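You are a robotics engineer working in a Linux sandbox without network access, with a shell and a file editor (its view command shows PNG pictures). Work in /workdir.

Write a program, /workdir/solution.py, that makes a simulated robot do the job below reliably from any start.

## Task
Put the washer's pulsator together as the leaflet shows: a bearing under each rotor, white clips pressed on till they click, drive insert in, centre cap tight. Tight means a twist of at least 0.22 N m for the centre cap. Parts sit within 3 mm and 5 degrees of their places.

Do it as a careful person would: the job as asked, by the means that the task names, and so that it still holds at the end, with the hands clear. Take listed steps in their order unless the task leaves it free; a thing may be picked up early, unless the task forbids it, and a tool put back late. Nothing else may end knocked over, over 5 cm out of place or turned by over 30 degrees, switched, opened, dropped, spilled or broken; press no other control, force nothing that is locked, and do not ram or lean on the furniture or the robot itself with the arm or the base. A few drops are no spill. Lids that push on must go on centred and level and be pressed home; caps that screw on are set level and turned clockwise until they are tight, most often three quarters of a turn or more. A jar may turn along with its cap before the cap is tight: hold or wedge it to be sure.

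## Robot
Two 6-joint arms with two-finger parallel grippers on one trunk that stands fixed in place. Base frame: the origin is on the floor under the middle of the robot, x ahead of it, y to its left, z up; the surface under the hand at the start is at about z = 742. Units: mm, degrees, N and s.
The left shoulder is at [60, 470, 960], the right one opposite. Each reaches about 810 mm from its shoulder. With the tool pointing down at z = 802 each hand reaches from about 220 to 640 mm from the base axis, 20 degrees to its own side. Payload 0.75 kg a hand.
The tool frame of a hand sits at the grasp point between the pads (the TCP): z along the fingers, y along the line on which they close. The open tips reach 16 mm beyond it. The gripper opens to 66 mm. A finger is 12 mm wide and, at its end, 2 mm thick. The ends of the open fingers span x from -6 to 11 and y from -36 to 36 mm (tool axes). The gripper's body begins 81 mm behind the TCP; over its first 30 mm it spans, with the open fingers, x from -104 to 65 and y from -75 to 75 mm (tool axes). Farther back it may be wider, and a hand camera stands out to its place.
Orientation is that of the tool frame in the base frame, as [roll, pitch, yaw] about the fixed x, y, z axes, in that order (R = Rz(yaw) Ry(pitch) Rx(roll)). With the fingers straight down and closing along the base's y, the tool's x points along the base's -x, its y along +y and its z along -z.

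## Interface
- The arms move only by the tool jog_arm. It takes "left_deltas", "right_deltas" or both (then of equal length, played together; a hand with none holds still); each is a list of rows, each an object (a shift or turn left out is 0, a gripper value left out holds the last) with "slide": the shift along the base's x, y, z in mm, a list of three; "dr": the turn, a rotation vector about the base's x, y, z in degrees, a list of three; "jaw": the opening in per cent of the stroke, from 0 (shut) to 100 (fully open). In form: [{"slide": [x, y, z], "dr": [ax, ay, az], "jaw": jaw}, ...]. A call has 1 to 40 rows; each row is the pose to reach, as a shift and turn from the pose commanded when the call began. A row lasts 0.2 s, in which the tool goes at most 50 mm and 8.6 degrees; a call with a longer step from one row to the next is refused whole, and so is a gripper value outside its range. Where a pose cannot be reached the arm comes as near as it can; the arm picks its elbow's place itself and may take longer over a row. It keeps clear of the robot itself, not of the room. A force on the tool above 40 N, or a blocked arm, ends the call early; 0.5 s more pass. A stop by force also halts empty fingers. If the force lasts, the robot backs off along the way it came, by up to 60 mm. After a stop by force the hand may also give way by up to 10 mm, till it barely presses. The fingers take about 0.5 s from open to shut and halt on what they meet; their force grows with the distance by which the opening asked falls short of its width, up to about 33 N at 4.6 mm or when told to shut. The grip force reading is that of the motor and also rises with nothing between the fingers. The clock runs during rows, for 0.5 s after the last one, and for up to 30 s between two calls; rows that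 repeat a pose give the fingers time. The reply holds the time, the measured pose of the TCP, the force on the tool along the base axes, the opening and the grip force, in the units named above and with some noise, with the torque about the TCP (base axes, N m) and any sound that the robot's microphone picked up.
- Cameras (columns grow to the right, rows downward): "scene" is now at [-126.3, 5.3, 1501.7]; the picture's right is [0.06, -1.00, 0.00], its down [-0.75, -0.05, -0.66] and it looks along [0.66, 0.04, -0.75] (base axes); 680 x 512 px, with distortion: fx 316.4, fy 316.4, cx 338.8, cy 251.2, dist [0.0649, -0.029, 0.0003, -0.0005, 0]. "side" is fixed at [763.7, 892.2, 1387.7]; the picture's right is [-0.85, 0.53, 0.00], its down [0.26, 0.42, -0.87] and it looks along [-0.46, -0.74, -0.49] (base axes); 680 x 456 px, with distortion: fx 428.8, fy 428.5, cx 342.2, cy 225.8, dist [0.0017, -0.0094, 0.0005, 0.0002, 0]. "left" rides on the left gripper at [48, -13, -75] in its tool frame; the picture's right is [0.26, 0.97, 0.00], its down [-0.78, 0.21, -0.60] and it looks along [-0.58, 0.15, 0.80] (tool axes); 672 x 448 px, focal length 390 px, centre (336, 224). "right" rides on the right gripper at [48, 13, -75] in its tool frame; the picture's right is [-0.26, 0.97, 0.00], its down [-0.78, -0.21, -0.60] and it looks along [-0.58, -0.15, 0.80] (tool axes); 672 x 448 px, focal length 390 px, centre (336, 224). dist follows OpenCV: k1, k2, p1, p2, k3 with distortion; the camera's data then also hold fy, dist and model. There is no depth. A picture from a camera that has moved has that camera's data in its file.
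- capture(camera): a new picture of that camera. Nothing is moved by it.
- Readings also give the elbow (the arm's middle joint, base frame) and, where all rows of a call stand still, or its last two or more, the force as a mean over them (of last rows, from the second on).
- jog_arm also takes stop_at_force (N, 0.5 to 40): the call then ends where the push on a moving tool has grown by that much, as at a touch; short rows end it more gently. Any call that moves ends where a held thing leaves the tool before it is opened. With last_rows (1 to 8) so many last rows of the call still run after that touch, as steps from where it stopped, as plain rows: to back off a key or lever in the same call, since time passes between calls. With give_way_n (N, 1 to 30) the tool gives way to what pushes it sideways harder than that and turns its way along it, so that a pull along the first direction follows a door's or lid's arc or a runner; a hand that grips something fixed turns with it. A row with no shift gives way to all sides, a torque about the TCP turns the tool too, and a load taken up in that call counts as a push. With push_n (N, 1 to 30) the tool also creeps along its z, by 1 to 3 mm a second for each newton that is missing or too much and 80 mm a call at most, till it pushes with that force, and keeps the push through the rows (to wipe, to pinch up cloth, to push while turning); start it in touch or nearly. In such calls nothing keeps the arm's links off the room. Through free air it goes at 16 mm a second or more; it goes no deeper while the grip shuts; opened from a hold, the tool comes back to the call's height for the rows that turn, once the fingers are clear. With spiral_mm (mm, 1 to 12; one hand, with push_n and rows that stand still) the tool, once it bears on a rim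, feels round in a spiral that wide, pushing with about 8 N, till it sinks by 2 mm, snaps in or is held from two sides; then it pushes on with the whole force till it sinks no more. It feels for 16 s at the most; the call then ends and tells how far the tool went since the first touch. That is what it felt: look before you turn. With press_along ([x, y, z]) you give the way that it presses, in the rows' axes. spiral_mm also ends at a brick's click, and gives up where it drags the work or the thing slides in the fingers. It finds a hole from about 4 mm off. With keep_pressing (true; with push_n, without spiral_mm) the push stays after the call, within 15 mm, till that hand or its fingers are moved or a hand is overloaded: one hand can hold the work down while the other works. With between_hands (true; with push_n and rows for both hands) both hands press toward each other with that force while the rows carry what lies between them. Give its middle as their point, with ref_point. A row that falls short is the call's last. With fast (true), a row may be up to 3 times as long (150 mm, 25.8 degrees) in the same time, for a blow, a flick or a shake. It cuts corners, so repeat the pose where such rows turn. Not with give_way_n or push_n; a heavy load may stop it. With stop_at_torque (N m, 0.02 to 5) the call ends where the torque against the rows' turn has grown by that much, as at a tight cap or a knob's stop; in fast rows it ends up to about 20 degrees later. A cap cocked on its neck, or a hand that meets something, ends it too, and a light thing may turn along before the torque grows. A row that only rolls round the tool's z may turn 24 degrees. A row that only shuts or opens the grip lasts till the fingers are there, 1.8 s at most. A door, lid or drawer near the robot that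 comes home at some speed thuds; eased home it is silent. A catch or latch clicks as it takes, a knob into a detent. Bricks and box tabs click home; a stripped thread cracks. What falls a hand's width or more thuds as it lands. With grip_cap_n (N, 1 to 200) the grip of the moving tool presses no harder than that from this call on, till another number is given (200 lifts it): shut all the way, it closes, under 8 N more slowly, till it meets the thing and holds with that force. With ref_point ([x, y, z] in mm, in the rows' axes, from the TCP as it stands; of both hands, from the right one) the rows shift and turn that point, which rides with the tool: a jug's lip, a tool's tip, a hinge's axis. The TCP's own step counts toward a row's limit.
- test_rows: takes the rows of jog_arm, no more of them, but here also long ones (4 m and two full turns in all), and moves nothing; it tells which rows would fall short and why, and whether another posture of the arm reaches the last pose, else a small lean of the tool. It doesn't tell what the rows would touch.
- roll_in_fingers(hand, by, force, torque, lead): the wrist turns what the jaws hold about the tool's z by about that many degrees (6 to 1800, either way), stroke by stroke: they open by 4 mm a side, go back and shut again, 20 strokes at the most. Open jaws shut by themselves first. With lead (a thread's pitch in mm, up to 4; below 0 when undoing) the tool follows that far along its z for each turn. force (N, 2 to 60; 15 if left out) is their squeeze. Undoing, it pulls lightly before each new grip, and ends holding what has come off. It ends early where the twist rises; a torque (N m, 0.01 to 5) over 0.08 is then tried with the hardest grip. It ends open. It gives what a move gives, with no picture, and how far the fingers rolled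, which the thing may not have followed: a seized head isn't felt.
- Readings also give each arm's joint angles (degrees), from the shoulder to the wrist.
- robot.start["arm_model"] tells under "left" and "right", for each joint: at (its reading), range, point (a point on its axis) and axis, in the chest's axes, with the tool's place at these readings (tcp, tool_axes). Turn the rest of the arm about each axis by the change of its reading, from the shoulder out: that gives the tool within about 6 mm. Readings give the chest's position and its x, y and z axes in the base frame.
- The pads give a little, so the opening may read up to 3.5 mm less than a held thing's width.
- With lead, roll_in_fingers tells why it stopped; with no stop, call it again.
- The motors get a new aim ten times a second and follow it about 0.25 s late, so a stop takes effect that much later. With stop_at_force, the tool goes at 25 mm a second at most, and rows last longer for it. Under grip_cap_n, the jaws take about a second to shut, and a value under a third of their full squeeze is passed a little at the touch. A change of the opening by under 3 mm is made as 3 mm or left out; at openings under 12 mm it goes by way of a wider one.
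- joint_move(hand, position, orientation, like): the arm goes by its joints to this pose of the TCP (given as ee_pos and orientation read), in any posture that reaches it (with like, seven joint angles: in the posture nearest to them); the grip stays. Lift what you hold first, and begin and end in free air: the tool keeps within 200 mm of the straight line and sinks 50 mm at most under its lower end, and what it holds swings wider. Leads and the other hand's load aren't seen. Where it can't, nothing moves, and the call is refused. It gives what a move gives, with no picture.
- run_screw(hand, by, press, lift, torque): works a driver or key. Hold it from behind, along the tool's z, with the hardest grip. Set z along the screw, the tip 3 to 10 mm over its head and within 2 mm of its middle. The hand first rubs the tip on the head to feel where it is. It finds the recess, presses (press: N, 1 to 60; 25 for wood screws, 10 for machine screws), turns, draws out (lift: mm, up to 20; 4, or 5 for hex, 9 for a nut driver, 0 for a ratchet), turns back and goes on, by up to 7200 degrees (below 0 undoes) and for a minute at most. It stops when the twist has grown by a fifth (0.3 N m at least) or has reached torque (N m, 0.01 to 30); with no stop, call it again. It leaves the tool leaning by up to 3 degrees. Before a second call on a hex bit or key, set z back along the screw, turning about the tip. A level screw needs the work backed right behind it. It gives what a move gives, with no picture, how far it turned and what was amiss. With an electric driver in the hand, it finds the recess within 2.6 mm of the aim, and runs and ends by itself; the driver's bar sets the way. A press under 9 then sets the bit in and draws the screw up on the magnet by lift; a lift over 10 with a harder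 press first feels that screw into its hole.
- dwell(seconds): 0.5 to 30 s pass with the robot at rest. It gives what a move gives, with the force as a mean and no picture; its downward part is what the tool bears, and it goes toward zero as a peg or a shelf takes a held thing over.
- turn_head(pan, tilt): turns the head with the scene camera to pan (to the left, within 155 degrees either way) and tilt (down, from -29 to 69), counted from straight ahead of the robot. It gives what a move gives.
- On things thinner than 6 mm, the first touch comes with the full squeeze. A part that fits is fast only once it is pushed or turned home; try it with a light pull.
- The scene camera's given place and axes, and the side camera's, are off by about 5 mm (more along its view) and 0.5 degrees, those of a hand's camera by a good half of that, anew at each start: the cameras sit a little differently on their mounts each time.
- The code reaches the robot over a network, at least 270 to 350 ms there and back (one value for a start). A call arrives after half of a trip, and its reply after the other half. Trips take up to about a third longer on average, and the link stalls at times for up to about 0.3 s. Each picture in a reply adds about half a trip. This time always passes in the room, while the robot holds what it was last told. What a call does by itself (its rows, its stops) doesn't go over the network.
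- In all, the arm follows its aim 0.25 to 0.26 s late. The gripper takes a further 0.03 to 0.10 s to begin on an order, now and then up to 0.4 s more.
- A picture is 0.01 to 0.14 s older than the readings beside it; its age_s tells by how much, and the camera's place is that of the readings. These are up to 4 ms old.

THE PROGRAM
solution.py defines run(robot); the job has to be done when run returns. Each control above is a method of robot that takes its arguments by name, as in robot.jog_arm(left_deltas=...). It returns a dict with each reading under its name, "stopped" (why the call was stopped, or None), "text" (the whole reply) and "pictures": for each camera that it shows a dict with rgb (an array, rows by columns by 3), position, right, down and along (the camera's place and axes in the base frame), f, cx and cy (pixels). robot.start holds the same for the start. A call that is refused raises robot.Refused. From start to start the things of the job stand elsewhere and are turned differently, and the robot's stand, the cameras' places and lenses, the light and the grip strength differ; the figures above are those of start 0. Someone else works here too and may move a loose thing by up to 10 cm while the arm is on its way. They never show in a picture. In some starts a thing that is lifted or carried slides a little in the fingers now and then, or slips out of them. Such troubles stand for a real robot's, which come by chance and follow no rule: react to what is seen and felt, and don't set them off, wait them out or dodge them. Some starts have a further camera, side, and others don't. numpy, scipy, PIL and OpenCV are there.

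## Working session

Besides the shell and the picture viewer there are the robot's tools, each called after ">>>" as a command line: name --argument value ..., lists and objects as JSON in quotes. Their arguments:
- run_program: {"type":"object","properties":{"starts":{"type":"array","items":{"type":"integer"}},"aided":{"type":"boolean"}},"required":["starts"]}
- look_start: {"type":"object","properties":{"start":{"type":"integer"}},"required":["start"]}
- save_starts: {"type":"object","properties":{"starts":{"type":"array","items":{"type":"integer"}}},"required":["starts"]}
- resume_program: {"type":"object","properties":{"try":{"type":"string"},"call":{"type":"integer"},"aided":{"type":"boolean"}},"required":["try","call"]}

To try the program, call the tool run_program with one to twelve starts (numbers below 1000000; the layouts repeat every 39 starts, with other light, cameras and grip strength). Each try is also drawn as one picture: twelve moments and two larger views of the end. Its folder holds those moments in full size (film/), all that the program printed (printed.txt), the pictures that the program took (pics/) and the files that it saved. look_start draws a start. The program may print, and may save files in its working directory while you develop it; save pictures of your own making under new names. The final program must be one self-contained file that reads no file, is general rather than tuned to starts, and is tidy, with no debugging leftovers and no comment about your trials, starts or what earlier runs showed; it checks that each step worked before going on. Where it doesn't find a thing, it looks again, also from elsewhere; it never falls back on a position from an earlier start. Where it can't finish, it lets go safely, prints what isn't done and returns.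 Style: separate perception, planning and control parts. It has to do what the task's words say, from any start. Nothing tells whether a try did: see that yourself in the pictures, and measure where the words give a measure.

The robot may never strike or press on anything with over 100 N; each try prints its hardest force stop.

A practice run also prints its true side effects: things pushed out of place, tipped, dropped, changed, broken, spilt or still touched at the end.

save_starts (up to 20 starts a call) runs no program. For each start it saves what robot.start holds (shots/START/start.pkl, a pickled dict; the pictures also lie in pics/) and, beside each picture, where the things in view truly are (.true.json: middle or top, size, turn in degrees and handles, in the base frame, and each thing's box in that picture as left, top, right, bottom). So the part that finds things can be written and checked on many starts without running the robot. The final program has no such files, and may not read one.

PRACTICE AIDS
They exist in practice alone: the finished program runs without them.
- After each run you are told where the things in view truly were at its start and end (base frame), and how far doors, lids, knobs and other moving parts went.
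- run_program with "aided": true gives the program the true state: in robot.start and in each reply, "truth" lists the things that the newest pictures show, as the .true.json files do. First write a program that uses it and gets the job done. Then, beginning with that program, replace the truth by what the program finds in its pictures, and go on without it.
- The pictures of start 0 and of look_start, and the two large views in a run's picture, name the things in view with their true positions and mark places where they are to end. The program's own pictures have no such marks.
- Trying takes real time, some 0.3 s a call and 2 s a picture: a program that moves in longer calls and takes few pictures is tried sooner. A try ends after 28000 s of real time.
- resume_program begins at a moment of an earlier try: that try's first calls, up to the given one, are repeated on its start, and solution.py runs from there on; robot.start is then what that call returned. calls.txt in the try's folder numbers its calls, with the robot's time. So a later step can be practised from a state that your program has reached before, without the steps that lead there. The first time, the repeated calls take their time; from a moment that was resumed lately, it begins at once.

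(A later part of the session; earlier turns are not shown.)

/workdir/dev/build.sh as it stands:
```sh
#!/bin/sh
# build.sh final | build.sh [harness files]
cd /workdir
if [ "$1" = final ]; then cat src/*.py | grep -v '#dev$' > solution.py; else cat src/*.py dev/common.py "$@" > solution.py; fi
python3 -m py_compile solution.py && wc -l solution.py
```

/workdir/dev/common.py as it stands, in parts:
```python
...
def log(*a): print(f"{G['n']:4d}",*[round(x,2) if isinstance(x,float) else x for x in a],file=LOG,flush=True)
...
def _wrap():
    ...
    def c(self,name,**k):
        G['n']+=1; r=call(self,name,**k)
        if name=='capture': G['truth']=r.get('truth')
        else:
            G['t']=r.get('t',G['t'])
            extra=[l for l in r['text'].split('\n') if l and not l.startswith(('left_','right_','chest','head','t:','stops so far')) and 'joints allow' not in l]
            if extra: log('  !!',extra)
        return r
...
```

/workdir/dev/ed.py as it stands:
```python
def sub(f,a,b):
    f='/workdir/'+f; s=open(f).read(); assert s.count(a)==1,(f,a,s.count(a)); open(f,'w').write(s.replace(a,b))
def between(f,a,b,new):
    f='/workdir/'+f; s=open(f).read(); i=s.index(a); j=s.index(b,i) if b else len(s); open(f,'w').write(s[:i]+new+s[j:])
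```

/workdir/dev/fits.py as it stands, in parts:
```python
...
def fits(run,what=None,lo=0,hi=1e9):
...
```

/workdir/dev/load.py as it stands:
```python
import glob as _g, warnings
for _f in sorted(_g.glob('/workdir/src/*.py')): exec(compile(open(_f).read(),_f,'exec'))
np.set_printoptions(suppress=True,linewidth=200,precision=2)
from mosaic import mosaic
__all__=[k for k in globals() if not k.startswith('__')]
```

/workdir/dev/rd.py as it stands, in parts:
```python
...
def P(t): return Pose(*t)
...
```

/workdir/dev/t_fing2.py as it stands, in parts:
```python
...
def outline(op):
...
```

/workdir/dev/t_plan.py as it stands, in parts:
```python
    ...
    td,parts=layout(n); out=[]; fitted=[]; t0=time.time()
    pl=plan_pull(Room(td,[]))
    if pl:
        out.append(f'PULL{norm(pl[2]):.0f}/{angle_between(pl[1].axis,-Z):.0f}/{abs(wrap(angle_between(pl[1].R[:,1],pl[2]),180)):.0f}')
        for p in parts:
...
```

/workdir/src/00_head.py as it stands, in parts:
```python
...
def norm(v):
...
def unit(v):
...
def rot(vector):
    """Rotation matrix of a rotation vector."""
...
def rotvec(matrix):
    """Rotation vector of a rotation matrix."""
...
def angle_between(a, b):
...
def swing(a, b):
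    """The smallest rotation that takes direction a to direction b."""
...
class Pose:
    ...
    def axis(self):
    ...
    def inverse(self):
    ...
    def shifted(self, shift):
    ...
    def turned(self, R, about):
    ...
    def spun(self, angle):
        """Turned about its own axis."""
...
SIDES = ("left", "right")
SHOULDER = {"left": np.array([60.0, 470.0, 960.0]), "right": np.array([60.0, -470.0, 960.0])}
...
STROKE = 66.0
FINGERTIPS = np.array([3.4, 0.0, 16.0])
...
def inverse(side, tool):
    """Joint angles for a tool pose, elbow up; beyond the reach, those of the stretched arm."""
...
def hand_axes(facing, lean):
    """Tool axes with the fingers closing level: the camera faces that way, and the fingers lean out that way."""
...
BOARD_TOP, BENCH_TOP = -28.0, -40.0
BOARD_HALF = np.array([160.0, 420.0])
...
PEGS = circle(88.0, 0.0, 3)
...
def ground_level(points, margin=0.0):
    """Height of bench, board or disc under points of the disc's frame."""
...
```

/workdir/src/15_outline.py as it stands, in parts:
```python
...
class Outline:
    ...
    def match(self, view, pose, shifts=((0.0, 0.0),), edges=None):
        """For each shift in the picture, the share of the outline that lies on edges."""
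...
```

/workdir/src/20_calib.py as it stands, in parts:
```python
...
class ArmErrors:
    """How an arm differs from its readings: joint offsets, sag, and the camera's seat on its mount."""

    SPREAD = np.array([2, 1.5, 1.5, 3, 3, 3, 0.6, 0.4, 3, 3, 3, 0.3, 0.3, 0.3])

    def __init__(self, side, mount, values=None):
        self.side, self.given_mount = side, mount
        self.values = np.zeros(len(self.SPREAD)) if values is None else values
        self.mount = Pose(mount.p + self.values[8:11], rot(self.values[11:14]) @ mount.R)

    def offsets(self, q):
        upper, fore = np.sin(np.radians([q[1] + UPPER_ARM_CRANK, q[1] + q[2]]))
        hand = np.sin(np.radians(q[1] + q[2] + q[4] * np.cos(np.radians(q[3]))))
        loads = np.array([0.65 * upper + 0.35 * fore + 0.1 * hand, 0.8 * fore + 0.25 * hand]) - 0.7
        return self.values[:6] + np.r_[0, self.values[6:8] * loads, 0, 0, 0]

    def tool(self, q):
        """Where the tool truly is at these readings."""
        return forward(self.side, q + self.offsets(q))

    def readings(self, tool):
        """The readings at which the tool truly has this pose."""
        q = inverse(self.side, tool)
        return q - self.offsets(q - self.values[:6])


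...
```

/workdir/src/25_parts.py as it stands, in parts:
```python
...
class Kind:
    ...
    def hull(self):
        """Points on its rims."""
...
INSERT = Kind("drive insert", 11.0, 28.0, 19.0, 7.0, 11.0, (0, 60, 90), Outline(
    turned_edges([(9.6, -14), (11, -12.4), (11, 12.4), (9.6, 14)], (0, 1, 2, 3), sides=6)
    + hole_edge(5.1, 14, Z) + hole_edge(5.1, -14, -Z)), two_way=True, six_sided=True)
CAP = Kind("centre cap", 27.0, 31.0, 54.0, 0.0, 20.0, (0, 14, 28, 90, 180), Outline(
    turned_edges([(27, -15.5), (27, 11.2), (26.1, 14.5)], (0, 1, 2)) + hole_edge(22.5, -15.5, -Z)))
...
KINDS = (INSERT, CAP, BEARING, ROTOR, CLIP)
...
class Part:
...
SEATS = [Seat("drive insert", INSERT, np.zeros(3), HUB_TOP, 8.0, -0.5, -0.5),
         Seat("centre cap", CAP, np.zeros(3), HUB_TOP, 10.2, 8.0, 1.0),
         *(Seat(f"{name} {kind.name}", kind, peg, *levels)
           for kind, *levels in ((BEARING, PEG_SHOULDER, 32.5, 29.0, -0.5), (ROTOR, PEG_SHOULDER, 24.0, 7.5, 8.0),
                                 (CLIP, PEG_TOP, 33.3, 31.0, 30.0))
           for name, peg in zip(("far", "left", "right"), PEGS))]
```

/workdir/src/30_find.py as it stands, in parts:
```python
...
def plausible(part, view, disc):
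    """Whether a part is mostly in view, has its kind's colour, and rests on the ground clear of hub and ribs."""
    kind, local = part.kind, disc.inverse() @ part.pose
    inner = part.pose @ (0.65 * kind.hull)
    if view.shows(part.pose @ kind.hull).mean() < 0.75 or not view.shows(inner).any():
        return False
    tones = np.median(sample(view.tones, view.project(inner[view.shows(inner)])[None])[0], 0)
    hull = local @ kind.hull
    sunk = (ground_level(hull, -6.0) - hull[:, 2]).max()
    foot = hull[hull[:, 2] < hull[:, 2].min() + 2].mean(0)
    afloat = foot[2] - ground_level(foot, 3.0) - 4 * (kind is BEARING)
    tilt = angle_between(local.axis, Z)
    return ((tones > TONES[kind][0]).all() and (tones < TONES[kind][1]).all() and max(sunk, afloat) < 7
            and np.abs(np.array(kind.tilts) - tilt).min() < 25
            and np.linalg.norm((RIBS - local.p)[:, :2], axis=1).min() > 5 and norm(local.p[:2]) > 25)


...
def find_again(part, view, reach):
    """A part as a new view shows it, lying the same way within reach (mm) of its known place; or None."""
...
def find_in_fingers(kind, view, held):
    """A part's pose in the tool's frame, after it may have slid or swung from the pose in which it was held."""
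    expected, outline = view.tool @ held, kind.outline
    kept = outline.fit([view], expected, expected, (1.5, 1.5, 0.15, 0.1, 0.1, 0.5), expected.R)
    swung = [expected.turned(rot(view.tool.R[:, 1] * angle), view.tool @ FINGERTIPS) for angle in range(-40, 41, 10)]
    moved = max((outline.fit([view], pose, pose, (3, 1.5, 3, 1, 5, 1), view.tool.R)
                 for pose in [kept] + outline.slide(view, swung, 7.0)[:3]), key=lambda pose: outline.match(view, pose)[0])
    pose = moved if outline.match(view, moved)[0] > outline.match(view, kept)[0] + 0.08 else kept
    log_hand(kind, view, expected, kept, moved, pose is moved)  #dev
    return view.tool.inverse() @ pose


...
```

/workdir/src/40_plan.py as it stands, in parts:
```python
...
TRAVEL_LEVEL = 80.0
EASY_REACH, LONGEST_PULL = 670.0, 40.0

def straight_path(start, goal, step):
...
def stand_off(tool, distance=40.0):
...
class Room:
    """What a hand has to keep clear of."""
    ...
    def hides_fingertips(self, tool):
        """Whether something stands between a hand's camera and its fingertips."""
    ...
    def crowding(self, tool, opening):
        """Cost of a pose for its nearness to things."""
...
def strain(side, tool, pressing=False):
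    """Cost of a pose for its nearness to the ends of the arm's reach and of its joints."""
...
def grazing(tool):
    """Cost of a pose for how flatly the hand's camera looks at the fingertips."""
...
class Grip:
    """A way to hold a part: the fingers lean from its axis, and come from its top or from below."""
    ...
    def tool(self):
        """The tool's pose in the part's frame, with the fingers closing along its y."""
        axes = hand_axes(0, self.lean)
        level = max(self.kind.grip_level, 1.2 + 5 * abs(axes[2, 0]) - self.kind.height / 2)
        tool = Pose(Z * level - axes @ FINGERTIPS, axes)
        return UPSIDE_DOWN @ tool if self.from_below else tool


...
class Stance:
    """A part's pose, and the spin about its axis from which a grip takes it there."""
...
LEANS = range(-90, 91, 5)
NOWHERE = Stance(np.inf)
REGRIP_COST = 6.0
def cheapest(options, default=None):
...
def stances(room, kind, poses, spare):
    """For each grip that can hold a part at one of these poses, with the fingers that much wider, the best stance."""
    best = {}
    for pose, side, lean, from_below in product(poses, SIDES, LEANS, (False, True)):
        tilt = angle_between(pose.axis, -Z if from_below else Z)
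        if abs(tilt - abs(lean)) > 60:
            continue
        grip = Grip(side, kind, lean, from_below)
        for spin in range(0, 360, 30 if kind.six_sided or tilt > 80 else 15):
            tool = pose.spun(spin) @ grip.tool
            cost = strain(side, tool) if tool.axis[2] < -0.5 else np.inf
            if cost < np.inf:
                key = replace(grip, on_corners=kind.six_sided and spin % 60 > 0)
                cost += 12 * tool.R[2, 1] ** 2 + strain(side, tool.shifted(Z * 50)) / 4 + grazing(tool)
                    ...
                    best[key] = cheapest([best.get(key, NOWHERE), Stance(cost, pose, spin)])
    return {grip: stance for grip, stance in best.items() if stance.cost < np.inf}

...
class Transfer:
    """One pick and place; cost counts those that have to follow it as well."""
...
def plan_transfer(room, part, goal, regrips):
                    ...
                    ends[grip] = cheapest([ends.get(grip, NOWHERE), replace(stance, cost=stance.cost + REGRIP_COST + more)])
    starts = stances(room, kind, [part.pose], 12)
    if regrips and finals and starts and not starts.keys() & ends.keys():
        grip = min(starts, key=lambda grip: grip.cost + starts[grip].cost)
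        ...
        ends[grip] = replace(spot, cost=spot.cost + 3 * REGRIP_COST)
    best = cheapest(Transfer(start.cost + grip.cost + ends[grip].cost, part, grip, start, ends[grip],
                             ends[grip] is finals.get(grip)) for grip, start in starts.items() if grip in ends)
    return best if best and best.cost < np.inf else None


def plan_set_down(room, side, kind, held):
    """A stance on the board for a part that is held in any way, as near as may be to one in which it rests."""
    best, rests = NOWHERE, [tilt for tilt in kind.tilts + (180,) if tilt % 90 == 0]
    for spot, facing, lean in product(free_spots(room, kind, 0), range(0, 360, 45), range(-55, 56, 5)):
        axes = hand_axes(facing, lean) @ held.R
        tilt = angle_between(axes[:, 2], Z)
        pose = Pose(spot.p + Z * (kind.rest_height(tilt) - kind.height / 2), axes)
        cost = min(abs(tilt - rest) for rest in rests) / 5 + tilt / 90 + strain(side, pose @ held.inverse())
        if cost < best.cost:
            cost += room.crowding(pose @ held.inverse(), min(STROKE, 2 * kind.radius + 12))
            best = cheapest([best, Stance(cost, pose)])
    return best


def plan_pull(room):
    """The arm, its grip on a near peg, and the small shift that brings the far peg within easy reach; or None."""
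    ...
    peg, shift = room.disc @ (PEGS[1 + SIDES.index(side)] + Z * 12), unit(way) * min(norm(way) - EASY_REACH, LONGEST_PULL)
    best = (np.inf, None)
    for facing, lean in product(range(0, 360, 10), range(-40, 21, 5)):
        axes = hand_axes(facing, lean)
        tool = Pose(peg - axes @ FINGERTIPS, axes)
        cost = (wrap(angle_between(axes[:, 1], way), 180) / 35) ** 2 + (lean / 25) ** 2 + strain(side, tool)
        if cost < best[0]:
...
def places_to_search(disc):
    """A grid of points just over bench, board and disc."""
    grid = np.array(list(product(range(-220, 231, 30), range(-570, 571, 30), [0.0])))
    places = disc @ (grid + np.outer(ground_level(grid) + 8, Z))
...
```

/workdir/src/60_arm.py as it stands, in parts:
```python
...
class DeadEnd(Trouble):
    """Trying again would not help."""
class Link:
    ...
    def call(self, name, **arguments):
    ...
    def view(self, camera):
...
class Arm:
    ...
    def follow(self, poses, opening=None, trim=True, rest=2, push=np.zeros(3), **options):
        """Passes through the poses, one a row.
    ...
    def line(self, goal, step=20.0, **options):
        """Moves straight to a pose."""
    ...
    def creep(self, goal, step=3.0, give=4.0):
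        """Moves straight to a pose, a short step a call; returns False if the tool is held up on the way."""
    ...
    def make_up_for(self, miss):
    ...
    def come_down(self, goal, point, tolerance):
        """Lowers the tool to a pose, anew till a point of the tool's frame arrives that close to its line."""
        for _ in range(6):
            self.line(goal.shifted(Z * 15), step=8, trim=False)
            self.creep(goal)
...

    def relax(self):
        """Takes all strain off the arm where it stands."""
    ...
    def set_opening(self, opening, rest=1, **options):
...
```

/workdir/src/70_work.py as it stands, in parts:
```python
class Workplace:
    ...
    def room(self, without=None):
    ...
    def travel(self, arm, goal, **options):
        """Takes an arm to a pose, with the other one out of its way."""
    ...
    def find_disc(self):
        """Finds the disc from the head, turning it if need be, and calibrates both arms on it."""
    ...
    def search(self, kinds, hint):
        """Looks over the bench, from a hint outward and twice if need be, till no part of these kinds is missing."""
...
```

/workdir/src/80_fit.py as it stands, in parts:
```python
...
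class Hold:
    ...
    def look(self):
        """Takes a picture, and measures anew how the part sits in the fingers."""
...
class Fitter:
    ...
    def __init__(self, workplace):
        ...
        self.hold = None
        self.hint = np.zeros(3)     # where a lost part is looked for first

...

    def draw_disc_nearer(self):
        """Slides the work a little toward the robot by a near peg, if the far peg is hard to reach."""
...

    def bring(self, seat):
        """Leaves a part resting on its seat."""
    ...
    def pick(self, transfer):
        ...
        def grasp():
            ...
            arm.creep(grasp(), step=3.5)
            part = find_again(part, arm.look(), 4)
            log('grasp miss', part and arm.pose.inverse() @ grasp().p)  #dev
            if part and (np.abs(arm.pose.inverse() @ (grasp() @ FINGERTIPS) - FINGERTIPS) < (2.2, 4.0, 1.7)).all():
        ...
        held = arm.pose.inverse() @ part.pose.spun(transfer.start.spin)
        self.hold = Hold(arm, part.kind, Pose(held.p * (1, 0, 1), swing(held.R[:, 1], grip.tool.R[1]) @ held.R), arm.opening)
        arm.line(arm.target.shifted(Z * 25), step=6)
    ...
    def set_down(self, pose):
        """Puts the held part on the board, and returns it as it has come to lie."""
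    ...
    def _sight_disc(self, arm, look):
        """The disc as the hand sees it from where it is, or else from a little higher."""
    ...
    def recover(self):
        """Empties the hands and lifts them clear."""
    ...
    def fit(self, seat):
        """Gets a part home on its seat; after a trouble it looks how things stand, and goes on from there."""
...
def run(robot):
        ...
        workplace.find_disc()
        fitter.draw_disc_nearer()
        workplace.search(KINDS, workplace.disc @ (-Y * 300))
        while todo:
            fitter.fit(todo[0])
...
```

```bash
cd /workdir/dev; python3 - <<'E'
from ed import *
sub('src/20_calib.py',"0.6, 0.4, 3, 3, 3, 0.3","0.6, 0.4, 4, 4, 4, 0.3")
# corner grips
sub('src/40_plan.py','''        """The tool's pose in the part's frame, with the fingers closing along its y."""
        axes = hand_axes(0, self.lean)''','''        """The tool's pose in the part's frame."""
        axes = hand_axes(30 * self.on_corners, self.lean)''')
between('src/40_plan.py','''    for pose, side, lean, from_below in product(''','''    return {grip: stance''','''    grips = [Grip(side, kind, lean, from_below, on_corners) for side, lean, from_below, on_corners
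             in product(SIDES, LEANS, (False, True), {False, kind.six_sided})]
    for pose, grip in product(poses, grips):
        tilt = angle_between(pose.axis, -Z if grip.from_below else Z)
        if abs(tilt - abs(grip.lean)) > 60:
            continue
        for spin in range(0, 360, 60 if kind.six_sided else 30 if tilt > 80 else 15):
            tool = pose.spun(spin) @ grip.tool
            cost = strain(grip.side, tool) if tool.axis[2] < -0.5 else np.inf
            if cost < np.inf:
                cost += 12 * tool.R[2, 1] ** 2 + strain(grip.side, tool.shifted(Z * 50)) / 4 + grazing(tool)
            if cost < best.get(grip, NOWHERE).cost:
                cost += room.crowding(tool, min(STROKE, grip.width + spare))
                if cost < np.inf and tool.axis[2] > -0.9:
                    cost += room.crowding(stand_off(tool), STROKE) + 20 * room.hides_fingertips(tool)
                best[grip] = cheapest([best.get(grip, NOWHERE), Stance(cost, pose, spin)])
''')
sub('src/80_fit.py',"swing(held.R[:, 1], grip.tool.R[1]) @ held.R)","swing(held.R @ grip.tool.R[:, 1], Y) @ held.R)")
# putting by
between('src/40_plan.py','''    starts = stances(room, kind, [part.pose], 12)
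    if regrips and finals''','''def plan_set_down''','''    best = cheapest(Transfer(start.cost + grip.cost + ends[grip].cost, part, grip, start, ends[grip],
                             ends[grip] is finals.get(grip))
                    for grip, start in stances(room, kind, [part.pose], 12).items() if grip in ends)
    if best and best.cost < np.inf:
        return best
    return plan_putting_by(room, part) if regrips and finals else None


def plan_putting_by(room, part):
    """The transfer of a part to any free spot on the board; or None."""
    starts = stances(room, part.kind, [part.pose], 12)
    for grip in sorted(starts, key=lambda grip: grip.cost + starts[grip].cost):
        spot = plan_set_down(room, grip.side, part.kind, grip.tool.inverse())
        if spot.cost < 8:
            return Transfer(3 * REGRIP_COST + starts[grip].cost + spot.cost, part, grip, starts[grip], spot, False)
    return None


''')
sub('src/40_plan.py','''        cost = min(abs(tilt - rest) for rest in rests) / 5 + tilt / 90 + strain(side, pose @ held.inverse())
        if cost < best.cost:
            cost += room''','''        cost = min(abs(tilt - rest) for rest in rests) / 5 + tilt / 90 + ((room.to_disc @ spot.p)[0] < -100)
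        if cost < best.cost:
            cost += strain(side, pose @ held.inverse())
        if cost < best.cost:
            cost += room''')
between('src/40_plan.py','''def plan_pull(room):''','''    best = (np.inf, None)
    for facing, lean in product(range(0, 360, 10)''','''def hard_to_reach(room):
    """The far peg if it is hard to reach, or else a part that no hand could take late in the job; or None."""
    far = room.disc @ PEGS[0]
    if min(norm((far - shoulder)[:2]) for shoulder in SHOULDER.values()) > EASY_REACH:
        return far
    fitted = [Part(seat.kind, room.disc @ seat.pose(seat.home)) for seat in SEATS]
    for part in room.parts:
        others = Room(room.disc, fitted + [other for other in room.parts if other is not part])
        if cheapest(stances(others, part.kind, [part.pose], 12).values(), NOWHERE).cost > 15:
            return part.pose.p
    return None


def in_boards_way(room, shift):
    """The parts on the bench that the board would come near to if it slid by a shift."""
    def beyond_edge(point):
        return (np.abs(room.to_disc @ point)[:2] - BOARD_HALF).max()

    return [part for part in room.parts if (room.to_disc @ part.pose @ part.kind.hull)[:, 2].min() < BOARD_TOP - 5
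            and beyond_edge(part.pose.p - shift) < min(beyond_edge(part.pose.p) + 5, part.kind.radius + 15)]


def plan_pull(room, point):
    """The arm, its grip on a near peg, and the small shift of the work from a point toward that arm; or None."""
    side = min(SIDES, key=lambda side: norm(SHOULDER[side] - point))
    shift = unit((SHOULDER[side] - point) * (1, 1, 0)) * PULL_LENGTH
    peg = room.disc @ (PEGS[1 + SIDES.index(side)] + Z * 12)
''')
sub('src/40_plan.py',"angle_between(axes[:, 1], way)","angle_between(axes[:, 1], shift)")
sub('src/40_plan.py',"EASY_REACH, LONGEST_PULL = 670.0, 40.0","EASY_REACH, PULL_LENGTH = 704.0, 38.0")
sub('src/40_plan.py',"range(-220, 231, 30), range(-570, 571, 30)","range(-205, 246, 30), range(-495, 571, 30)")
between('src/80_fit.py','''    def draw_disc_nearer(self):''','''    def bring(''','''    def draw_work_nearer(self):
        """If something is hard to reach, clears the board's way and slides the work a little toward the robot."""
        place = self.place
        for attempt in range(4):
            try:
                if attempt:
                    self.recover()
                place.search(KINDS, self.hint)
                point = hard_to_reach(place.room())
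                plan = point is not None and plan_pull(place.room(), point)
                if not plan or any(map(place.missing, KINDS)):
                    return
                for part in in_boards_way(place.room(), plan[2]):
                    transfer = plan_putting_by(place.room(part), part)
                    if transfer is None:
                        return
                    log('== put by', part.kind.name, transfer.grip.side, transfer.grip.lean, transfer.cost, G['t'])  #dev
                    self.pick(transfer)
                    self.set_down(transfer.end.pose)
                return self._pull(*plan)
            except Trouble as trouble:
                print(f"drawing the work nearer: {trouble}")
                log('TROUBLE', trouble)  #dev
        self.recover()

    def _pull(self, side, tool, shift):
        """Grips a peg and slides the work by it; then finds the disc anew."""
        arm, grip, way = self.place.arms[side], self.place.disc.inverse() @ tool, unit(shift)
        self.place.travel(arm, tool.shifted(Z * 40), opening=30)
        arm.come_down(self._sight_disc(arm, arm.look) @ grip, FINGERTIPS, 1.5)
        arm.set_opening(0, rest=2)
        goal = arm.target.shifted(shift)
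        with suppress(Trouble):
            for pose in straight_path(arm.target, goal.shifted(way * 15), 4):
                if arm.opening < 5 or (goal.p - arm.pose.p) @ way < 3:
                    break
                arm.follow([pose], trim=False, push=way * 8)
                log('pull', arm.opening, arm.pose.p - goal.p, arm.pose.p - pose.p, arm.force)  #dev
        self.recover()
        self.place.find_disc()
        self.place.search(KINDS, self.hint)

''')
sub('src/80_fit.py','''        fitter.draw_disc_nearer()
        workplace.search(KINDS, workplace.disc @ (-Y * 300))
''','''        fitter.draw_work_nearer()
''')
sub('src/80_fit.py',"self.hint = np.zeros(3)     # where a lost part is looked for first","self.hint = SHOULDER[\"right\"] + (400, 150, -200)     # where a missing part is looked for first")
# plausibility near the board's edge
sub('src/30_find.py','''    hull = local @ kind.hull
    sunk = (ground_level(hull, -6.0) - hull[:, 2]).max()''','''    hull, doubt = local @ kind.hull, 3 + 0.03 * abs(local.p[1])
    sunk = (ground_level(hull, -3 - doubt) - hull[:, 2]).max()''')
sub('src/30_find.py',"ground_level(foot, 3.0)","ground_level(foot, doubt)")
between('src/60_arm.py','''        for _ in range(6):
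            self.line(goal.shifted(Z * 15)''','''    def relax''','''        for attempt in range(6):
            self.line(goal.shifted(Z * 15), step=8, trim=False)
            self.creep(goal)
            miss = self.miss(point) * (1, 1, attempt < 2)
            log('come down', self.miss(point))  #dev
            if norm(miss[:2]) < tolerance and abs(miss[2]) < 2:
                break
            if attempt < 5:
                self.make_up_for(miss)

''')
sub('dev/common.py',"G['n']+=1; r=call(self,name,**k)","G['n']+=1\n        if G['n']==G.get('cap',1550): raise DeadEnd('DEV CAP')\n        r=call(self,name,**k)")
between('dev/t_plan.py',"    pl=plan_pull","        out.append(f'PULL","""    pt=hard_to_reach(Room(td,parts)); pl=pt is not None and plan_pull(Room(td,parts),pt)
    if pl:
        for p in in_boards_way(Room(td,parts),pl[2]):
            tr=plan_putting_by(Room(td,[o for o in parts if o is not p]),p); out.append(f'BY {p.kind.name} {tr and round(tr.cost)}')
            if tr: p.pose=tr.end.pose
""")
E
export OMP_NUM_THREADS=1; (python3 t_plan.py 120 132 131 > ../tmp/p1.txt 2>&1 &  python3 t_plan.py 125 141 135 164 > ../tmp/p2.txt 2>&1; wait); cat ../tmp/p1.txt ../tmp/p2.txt; cd ..; sh dev/seg.sh 035_start125 150 460 100 | grep -E "==|gap [0-9.]*$|MISSED|hand" | head -24
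```

```text
120 BY clip 20 PULL38/5/10 R-30:0 R-30:0/l25x125 L-35:1/l40 L-10:0/l0 L-25:0/r8 L-35:1 L-10:0 L-25:0 R-45:4/l40 R40b:13>90>R-55:3/l0 L45:33/r8 33s
132 BY rotor 19 BY clip 18 PULL38/5/8 R-25:0 R-20:0/r25x130 L-40:11>0>R-35:2/r40 L-15:0/l16 L-40:1/r0 R-35:0 L-15:0 L-40:1 R-30:1/r40 R-25:1/l16 R-5:0/r0 19s
131 R-50c:5 R-25:0/l10x150 L-25:0/l24 L-10:0/l0 L-25:0/r0 L-25:0 L-10:0 L-25:0 R-40:3/l24 R-25:1/l0 R-5:0/r0 11s
125 BY rotor 18 BY rotor 18 BY clip 18 PULL38/0/4 R-55c:11>0>R-10:0 R-10:0/r0x185 L-40:1/r16 L-10:0/l0 L-30:0/r0 L-40:1 L-10:0 L-30:0 R-20:0/r16 L-5:0/l0 R-35:5/r0 24s
141 BY drive insert 18 BY clip 18 PULL38/20/22 L-45c:5 R-55:6/l40x115 L-45:1/l40 L-10:0/l8 L-35:0/l32 L-45:1 L-10:0 L-35:0 L-40:3/l40 R-10:6>0>L-25:0/l8 R-30:1/l32 15s
135 R-50bc:5 R-40:1/l15x150 L-30:0/l32 L-10:0/l0 L-15:0/l16 L-30:0 L-10:0 L-25:1 L-30:1/l32 L-30:1/l0 R-35:2/l16 10s
164 BY rotor 19 BY clip 18 PULL38/0/3 L-50bc:5 L-30:0/l-5x185 L-10:0/l0 L-10:0/l0 L-20:0/l0 L-10:0 L-10:0 - L-10:0/l0 L-40:4/l0 -/l0 10s
 161 MISSED (([-0.4, -3.1, 12.4]), 158)
 164 hand [0.1 -0.0 0.0] 0.2 free [-0.1 -0.2 1.2] [0.2 0.8 -0.0] 0.2 gap 20.5 (([-6.4, -7.9, 2.9]), 
 176 MISSED (([-0.2, -4.1, 12.4]), 156)
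 179 hand [0.0 -0.0 0.0] 0.2 free [0.0 -0.1 0.8] [0.0 1.3 -0] 0.2 gap 20.5 (([-5.6, -8.4, 3]), 156)
 221 MISSED (([-0.1, -5.1 , 13.4]), 155)
 224 hand [0.0 0.0 0.0] 0.2 free [-0.0 -0.1 0.8] [0.0 1.2 0.0] 0.2 gap 20.5 (([-6.1, -8.8, 2.7]), 15
 254 MISSED (([-0.4, -3.1, 12.4]), 155)
 257 hand [0.0 -0.0 0.0] 0.1 free [3.7 -1.0 2.2] [-0.5 19.4 -0.0] 0.2 gap 20.5 (([-5.7, -9.1, 2.8]),
 275 MISSED (([-1.2, -4.2, 13.4]), 155)
 278 hand [0.0 0.0 0.0] 0.2 free [-0.1 -0.1 0.7] [0.2 0.9 0.0] 0.2 gap 20.5 (([-6.2, -9 , 2.7]), 154
 308 MISSED (([-1.1 , -5.2, 13.4]), 155)
 311 hand [0.0 0.0 0.0] 0.2 free [0.1 -0.0 0.4] [0.1 1.3 -0.2] 0.2 gap 20.5 (([-5.7, -8.5, 3]), 154)
 341 MISSED (([0.0, -6.0, 13.4]), 154)
 347 hand [-0.0 -0.0 -0.0] 0.2 free [-0.6 -0.1 1.2] [0.0 0.3 -0.1] 0.2 gap 20.5 (([-0.4, 1.1, 2.7]),
 366 == drive insert right -25 0.2 True 811.1
 375 gap 17.9
 377 hand [0.0 0.0 0.0] 0.7 free [-0.7 0.0 -0.2] [0.2 -3.7 -0.0] 0.8 gap 17.9 (([-5.3, -3.3, -0.2]),
 379 hand [-0.0 0.0 0.0] 0.7 free [0.3 -0.0 0.6] [0.1 2.7 0.0] 0.7 gap 17.9 (([-4.3, -2.9, 0.8]), 18
 397 == centre cap right -15 0.0 True 866.0
 406 gap 52.2
 408 hand [0.5 -0.0 0.1] 0.8 free [0.9 0.1 -0.1] [-1 2.0 -0.3] 0.9 gap 52.2 (([-6.4, -3.3, -0.1]), 0
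 410 hand [0.0 -0.0 0.0] 0.8 MOVED [-0.6 0 0.2] [0.3 -7.0 0.2] 0.9 gap 52.2 (([-4.8, -2.9, 0.4]), 1)
 421 MISSED (([-0.1, 0.9, 11.9]), 1)
 424 hand [0.1 0.0 -0.3] 0.9 free [-0.3 0.1 -1.1] [0.3 -7.8 0.3] 0.9 gap 52.2 (([-4.1, -3.8, 2.2]), 
```

```bash
cd /workdir/dev; python3 - <<'E'
from ed import *
sub('src/30_find.py','''    expected, outline = view.tool @ held, kind.outline
    kept = outline.fit([view], expected, expected, (1.5, 1.5, 0.15, 0.1, 0.1, 0.5), expected.R)
    swung = [expected.turned(rot(view.tool.R[:, 1] * angle), view.tool @ FINGERTIPS) for angle in range(-40, 41, 10)]
''','''    expected, outline = view.tool @ held, kind.outline
    kept = outline.fit([view], expected, expected, (1.5, 1.5, 0.15, 0.1, 0.1, 2), expected.R)
    swung = [expected.turned(rot(view.tool.R[:, 1] * angle), view.tool @ FINGERTIPS).spun(spin)
             for angle in range(-40, 41, 10) for spin in (range(-20, 31, 10) if kind.six_sided else [0])]
''')
sub('src/80_fit.py','''            part = find_again(part, arm.look(), 4)
''','''            if not self.place.room().hides_fingertips(grasp()):
                part = find_again(part, arm.look(), 4)
''')
E
cat > t_hand.py <<'E'
from fits import *
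for run,lo,hi in (('035_start131',182,212),('035_start135',202,246),('035_start135',316,316)):
    held=None
    for d,v in fits(run,['hand'],lo,hi):
        if held is None: held=v.tool.inverse()@P(d['expected']).spun(30)
        new=find_in_fingers(INSERT,v,held); print(d['n'],(new.p-held.p).round(1),rotvec(held.R.T@new.R).round(),INSERT.outline.match(v,v.tool@new),round(angle_between((v.tool@new).axis,Z))); held=new
E
sed -i 's/^__all__/log=dump=log_hand=log_part=lambda *a,**k:None\n__all__/' load.py; python3 t_hand.py; cd ..; sh dev/build.sh
```

```text
182 [ 0.1 -0.1  0.1] [-0.  0. -0.] [0.76] 90
185 [-0. -0. -0.] [-0. -0. -0.] [0.77] 180
212 [-0.  0.  0.] [-0. -0.  0.] [0.75] 156
202 [-0.3 -0.1 -0.4] [ 0. -0. -0.] [0.75] 90
205 [ 0.5 -0.   0.5] [-0. -0. -7.] [0.73] 0
231 [-0.4 -0.  -1.2] [-3. -6. -4.] [0.77] 6
246 [ 0.1 -0.   0.1] [-0. -0. -1.] [0.74] 6
316 [ 0.1  0.2 -0.6] [-8. -9. 29.] [0.74] 12
1951 solution.py
```

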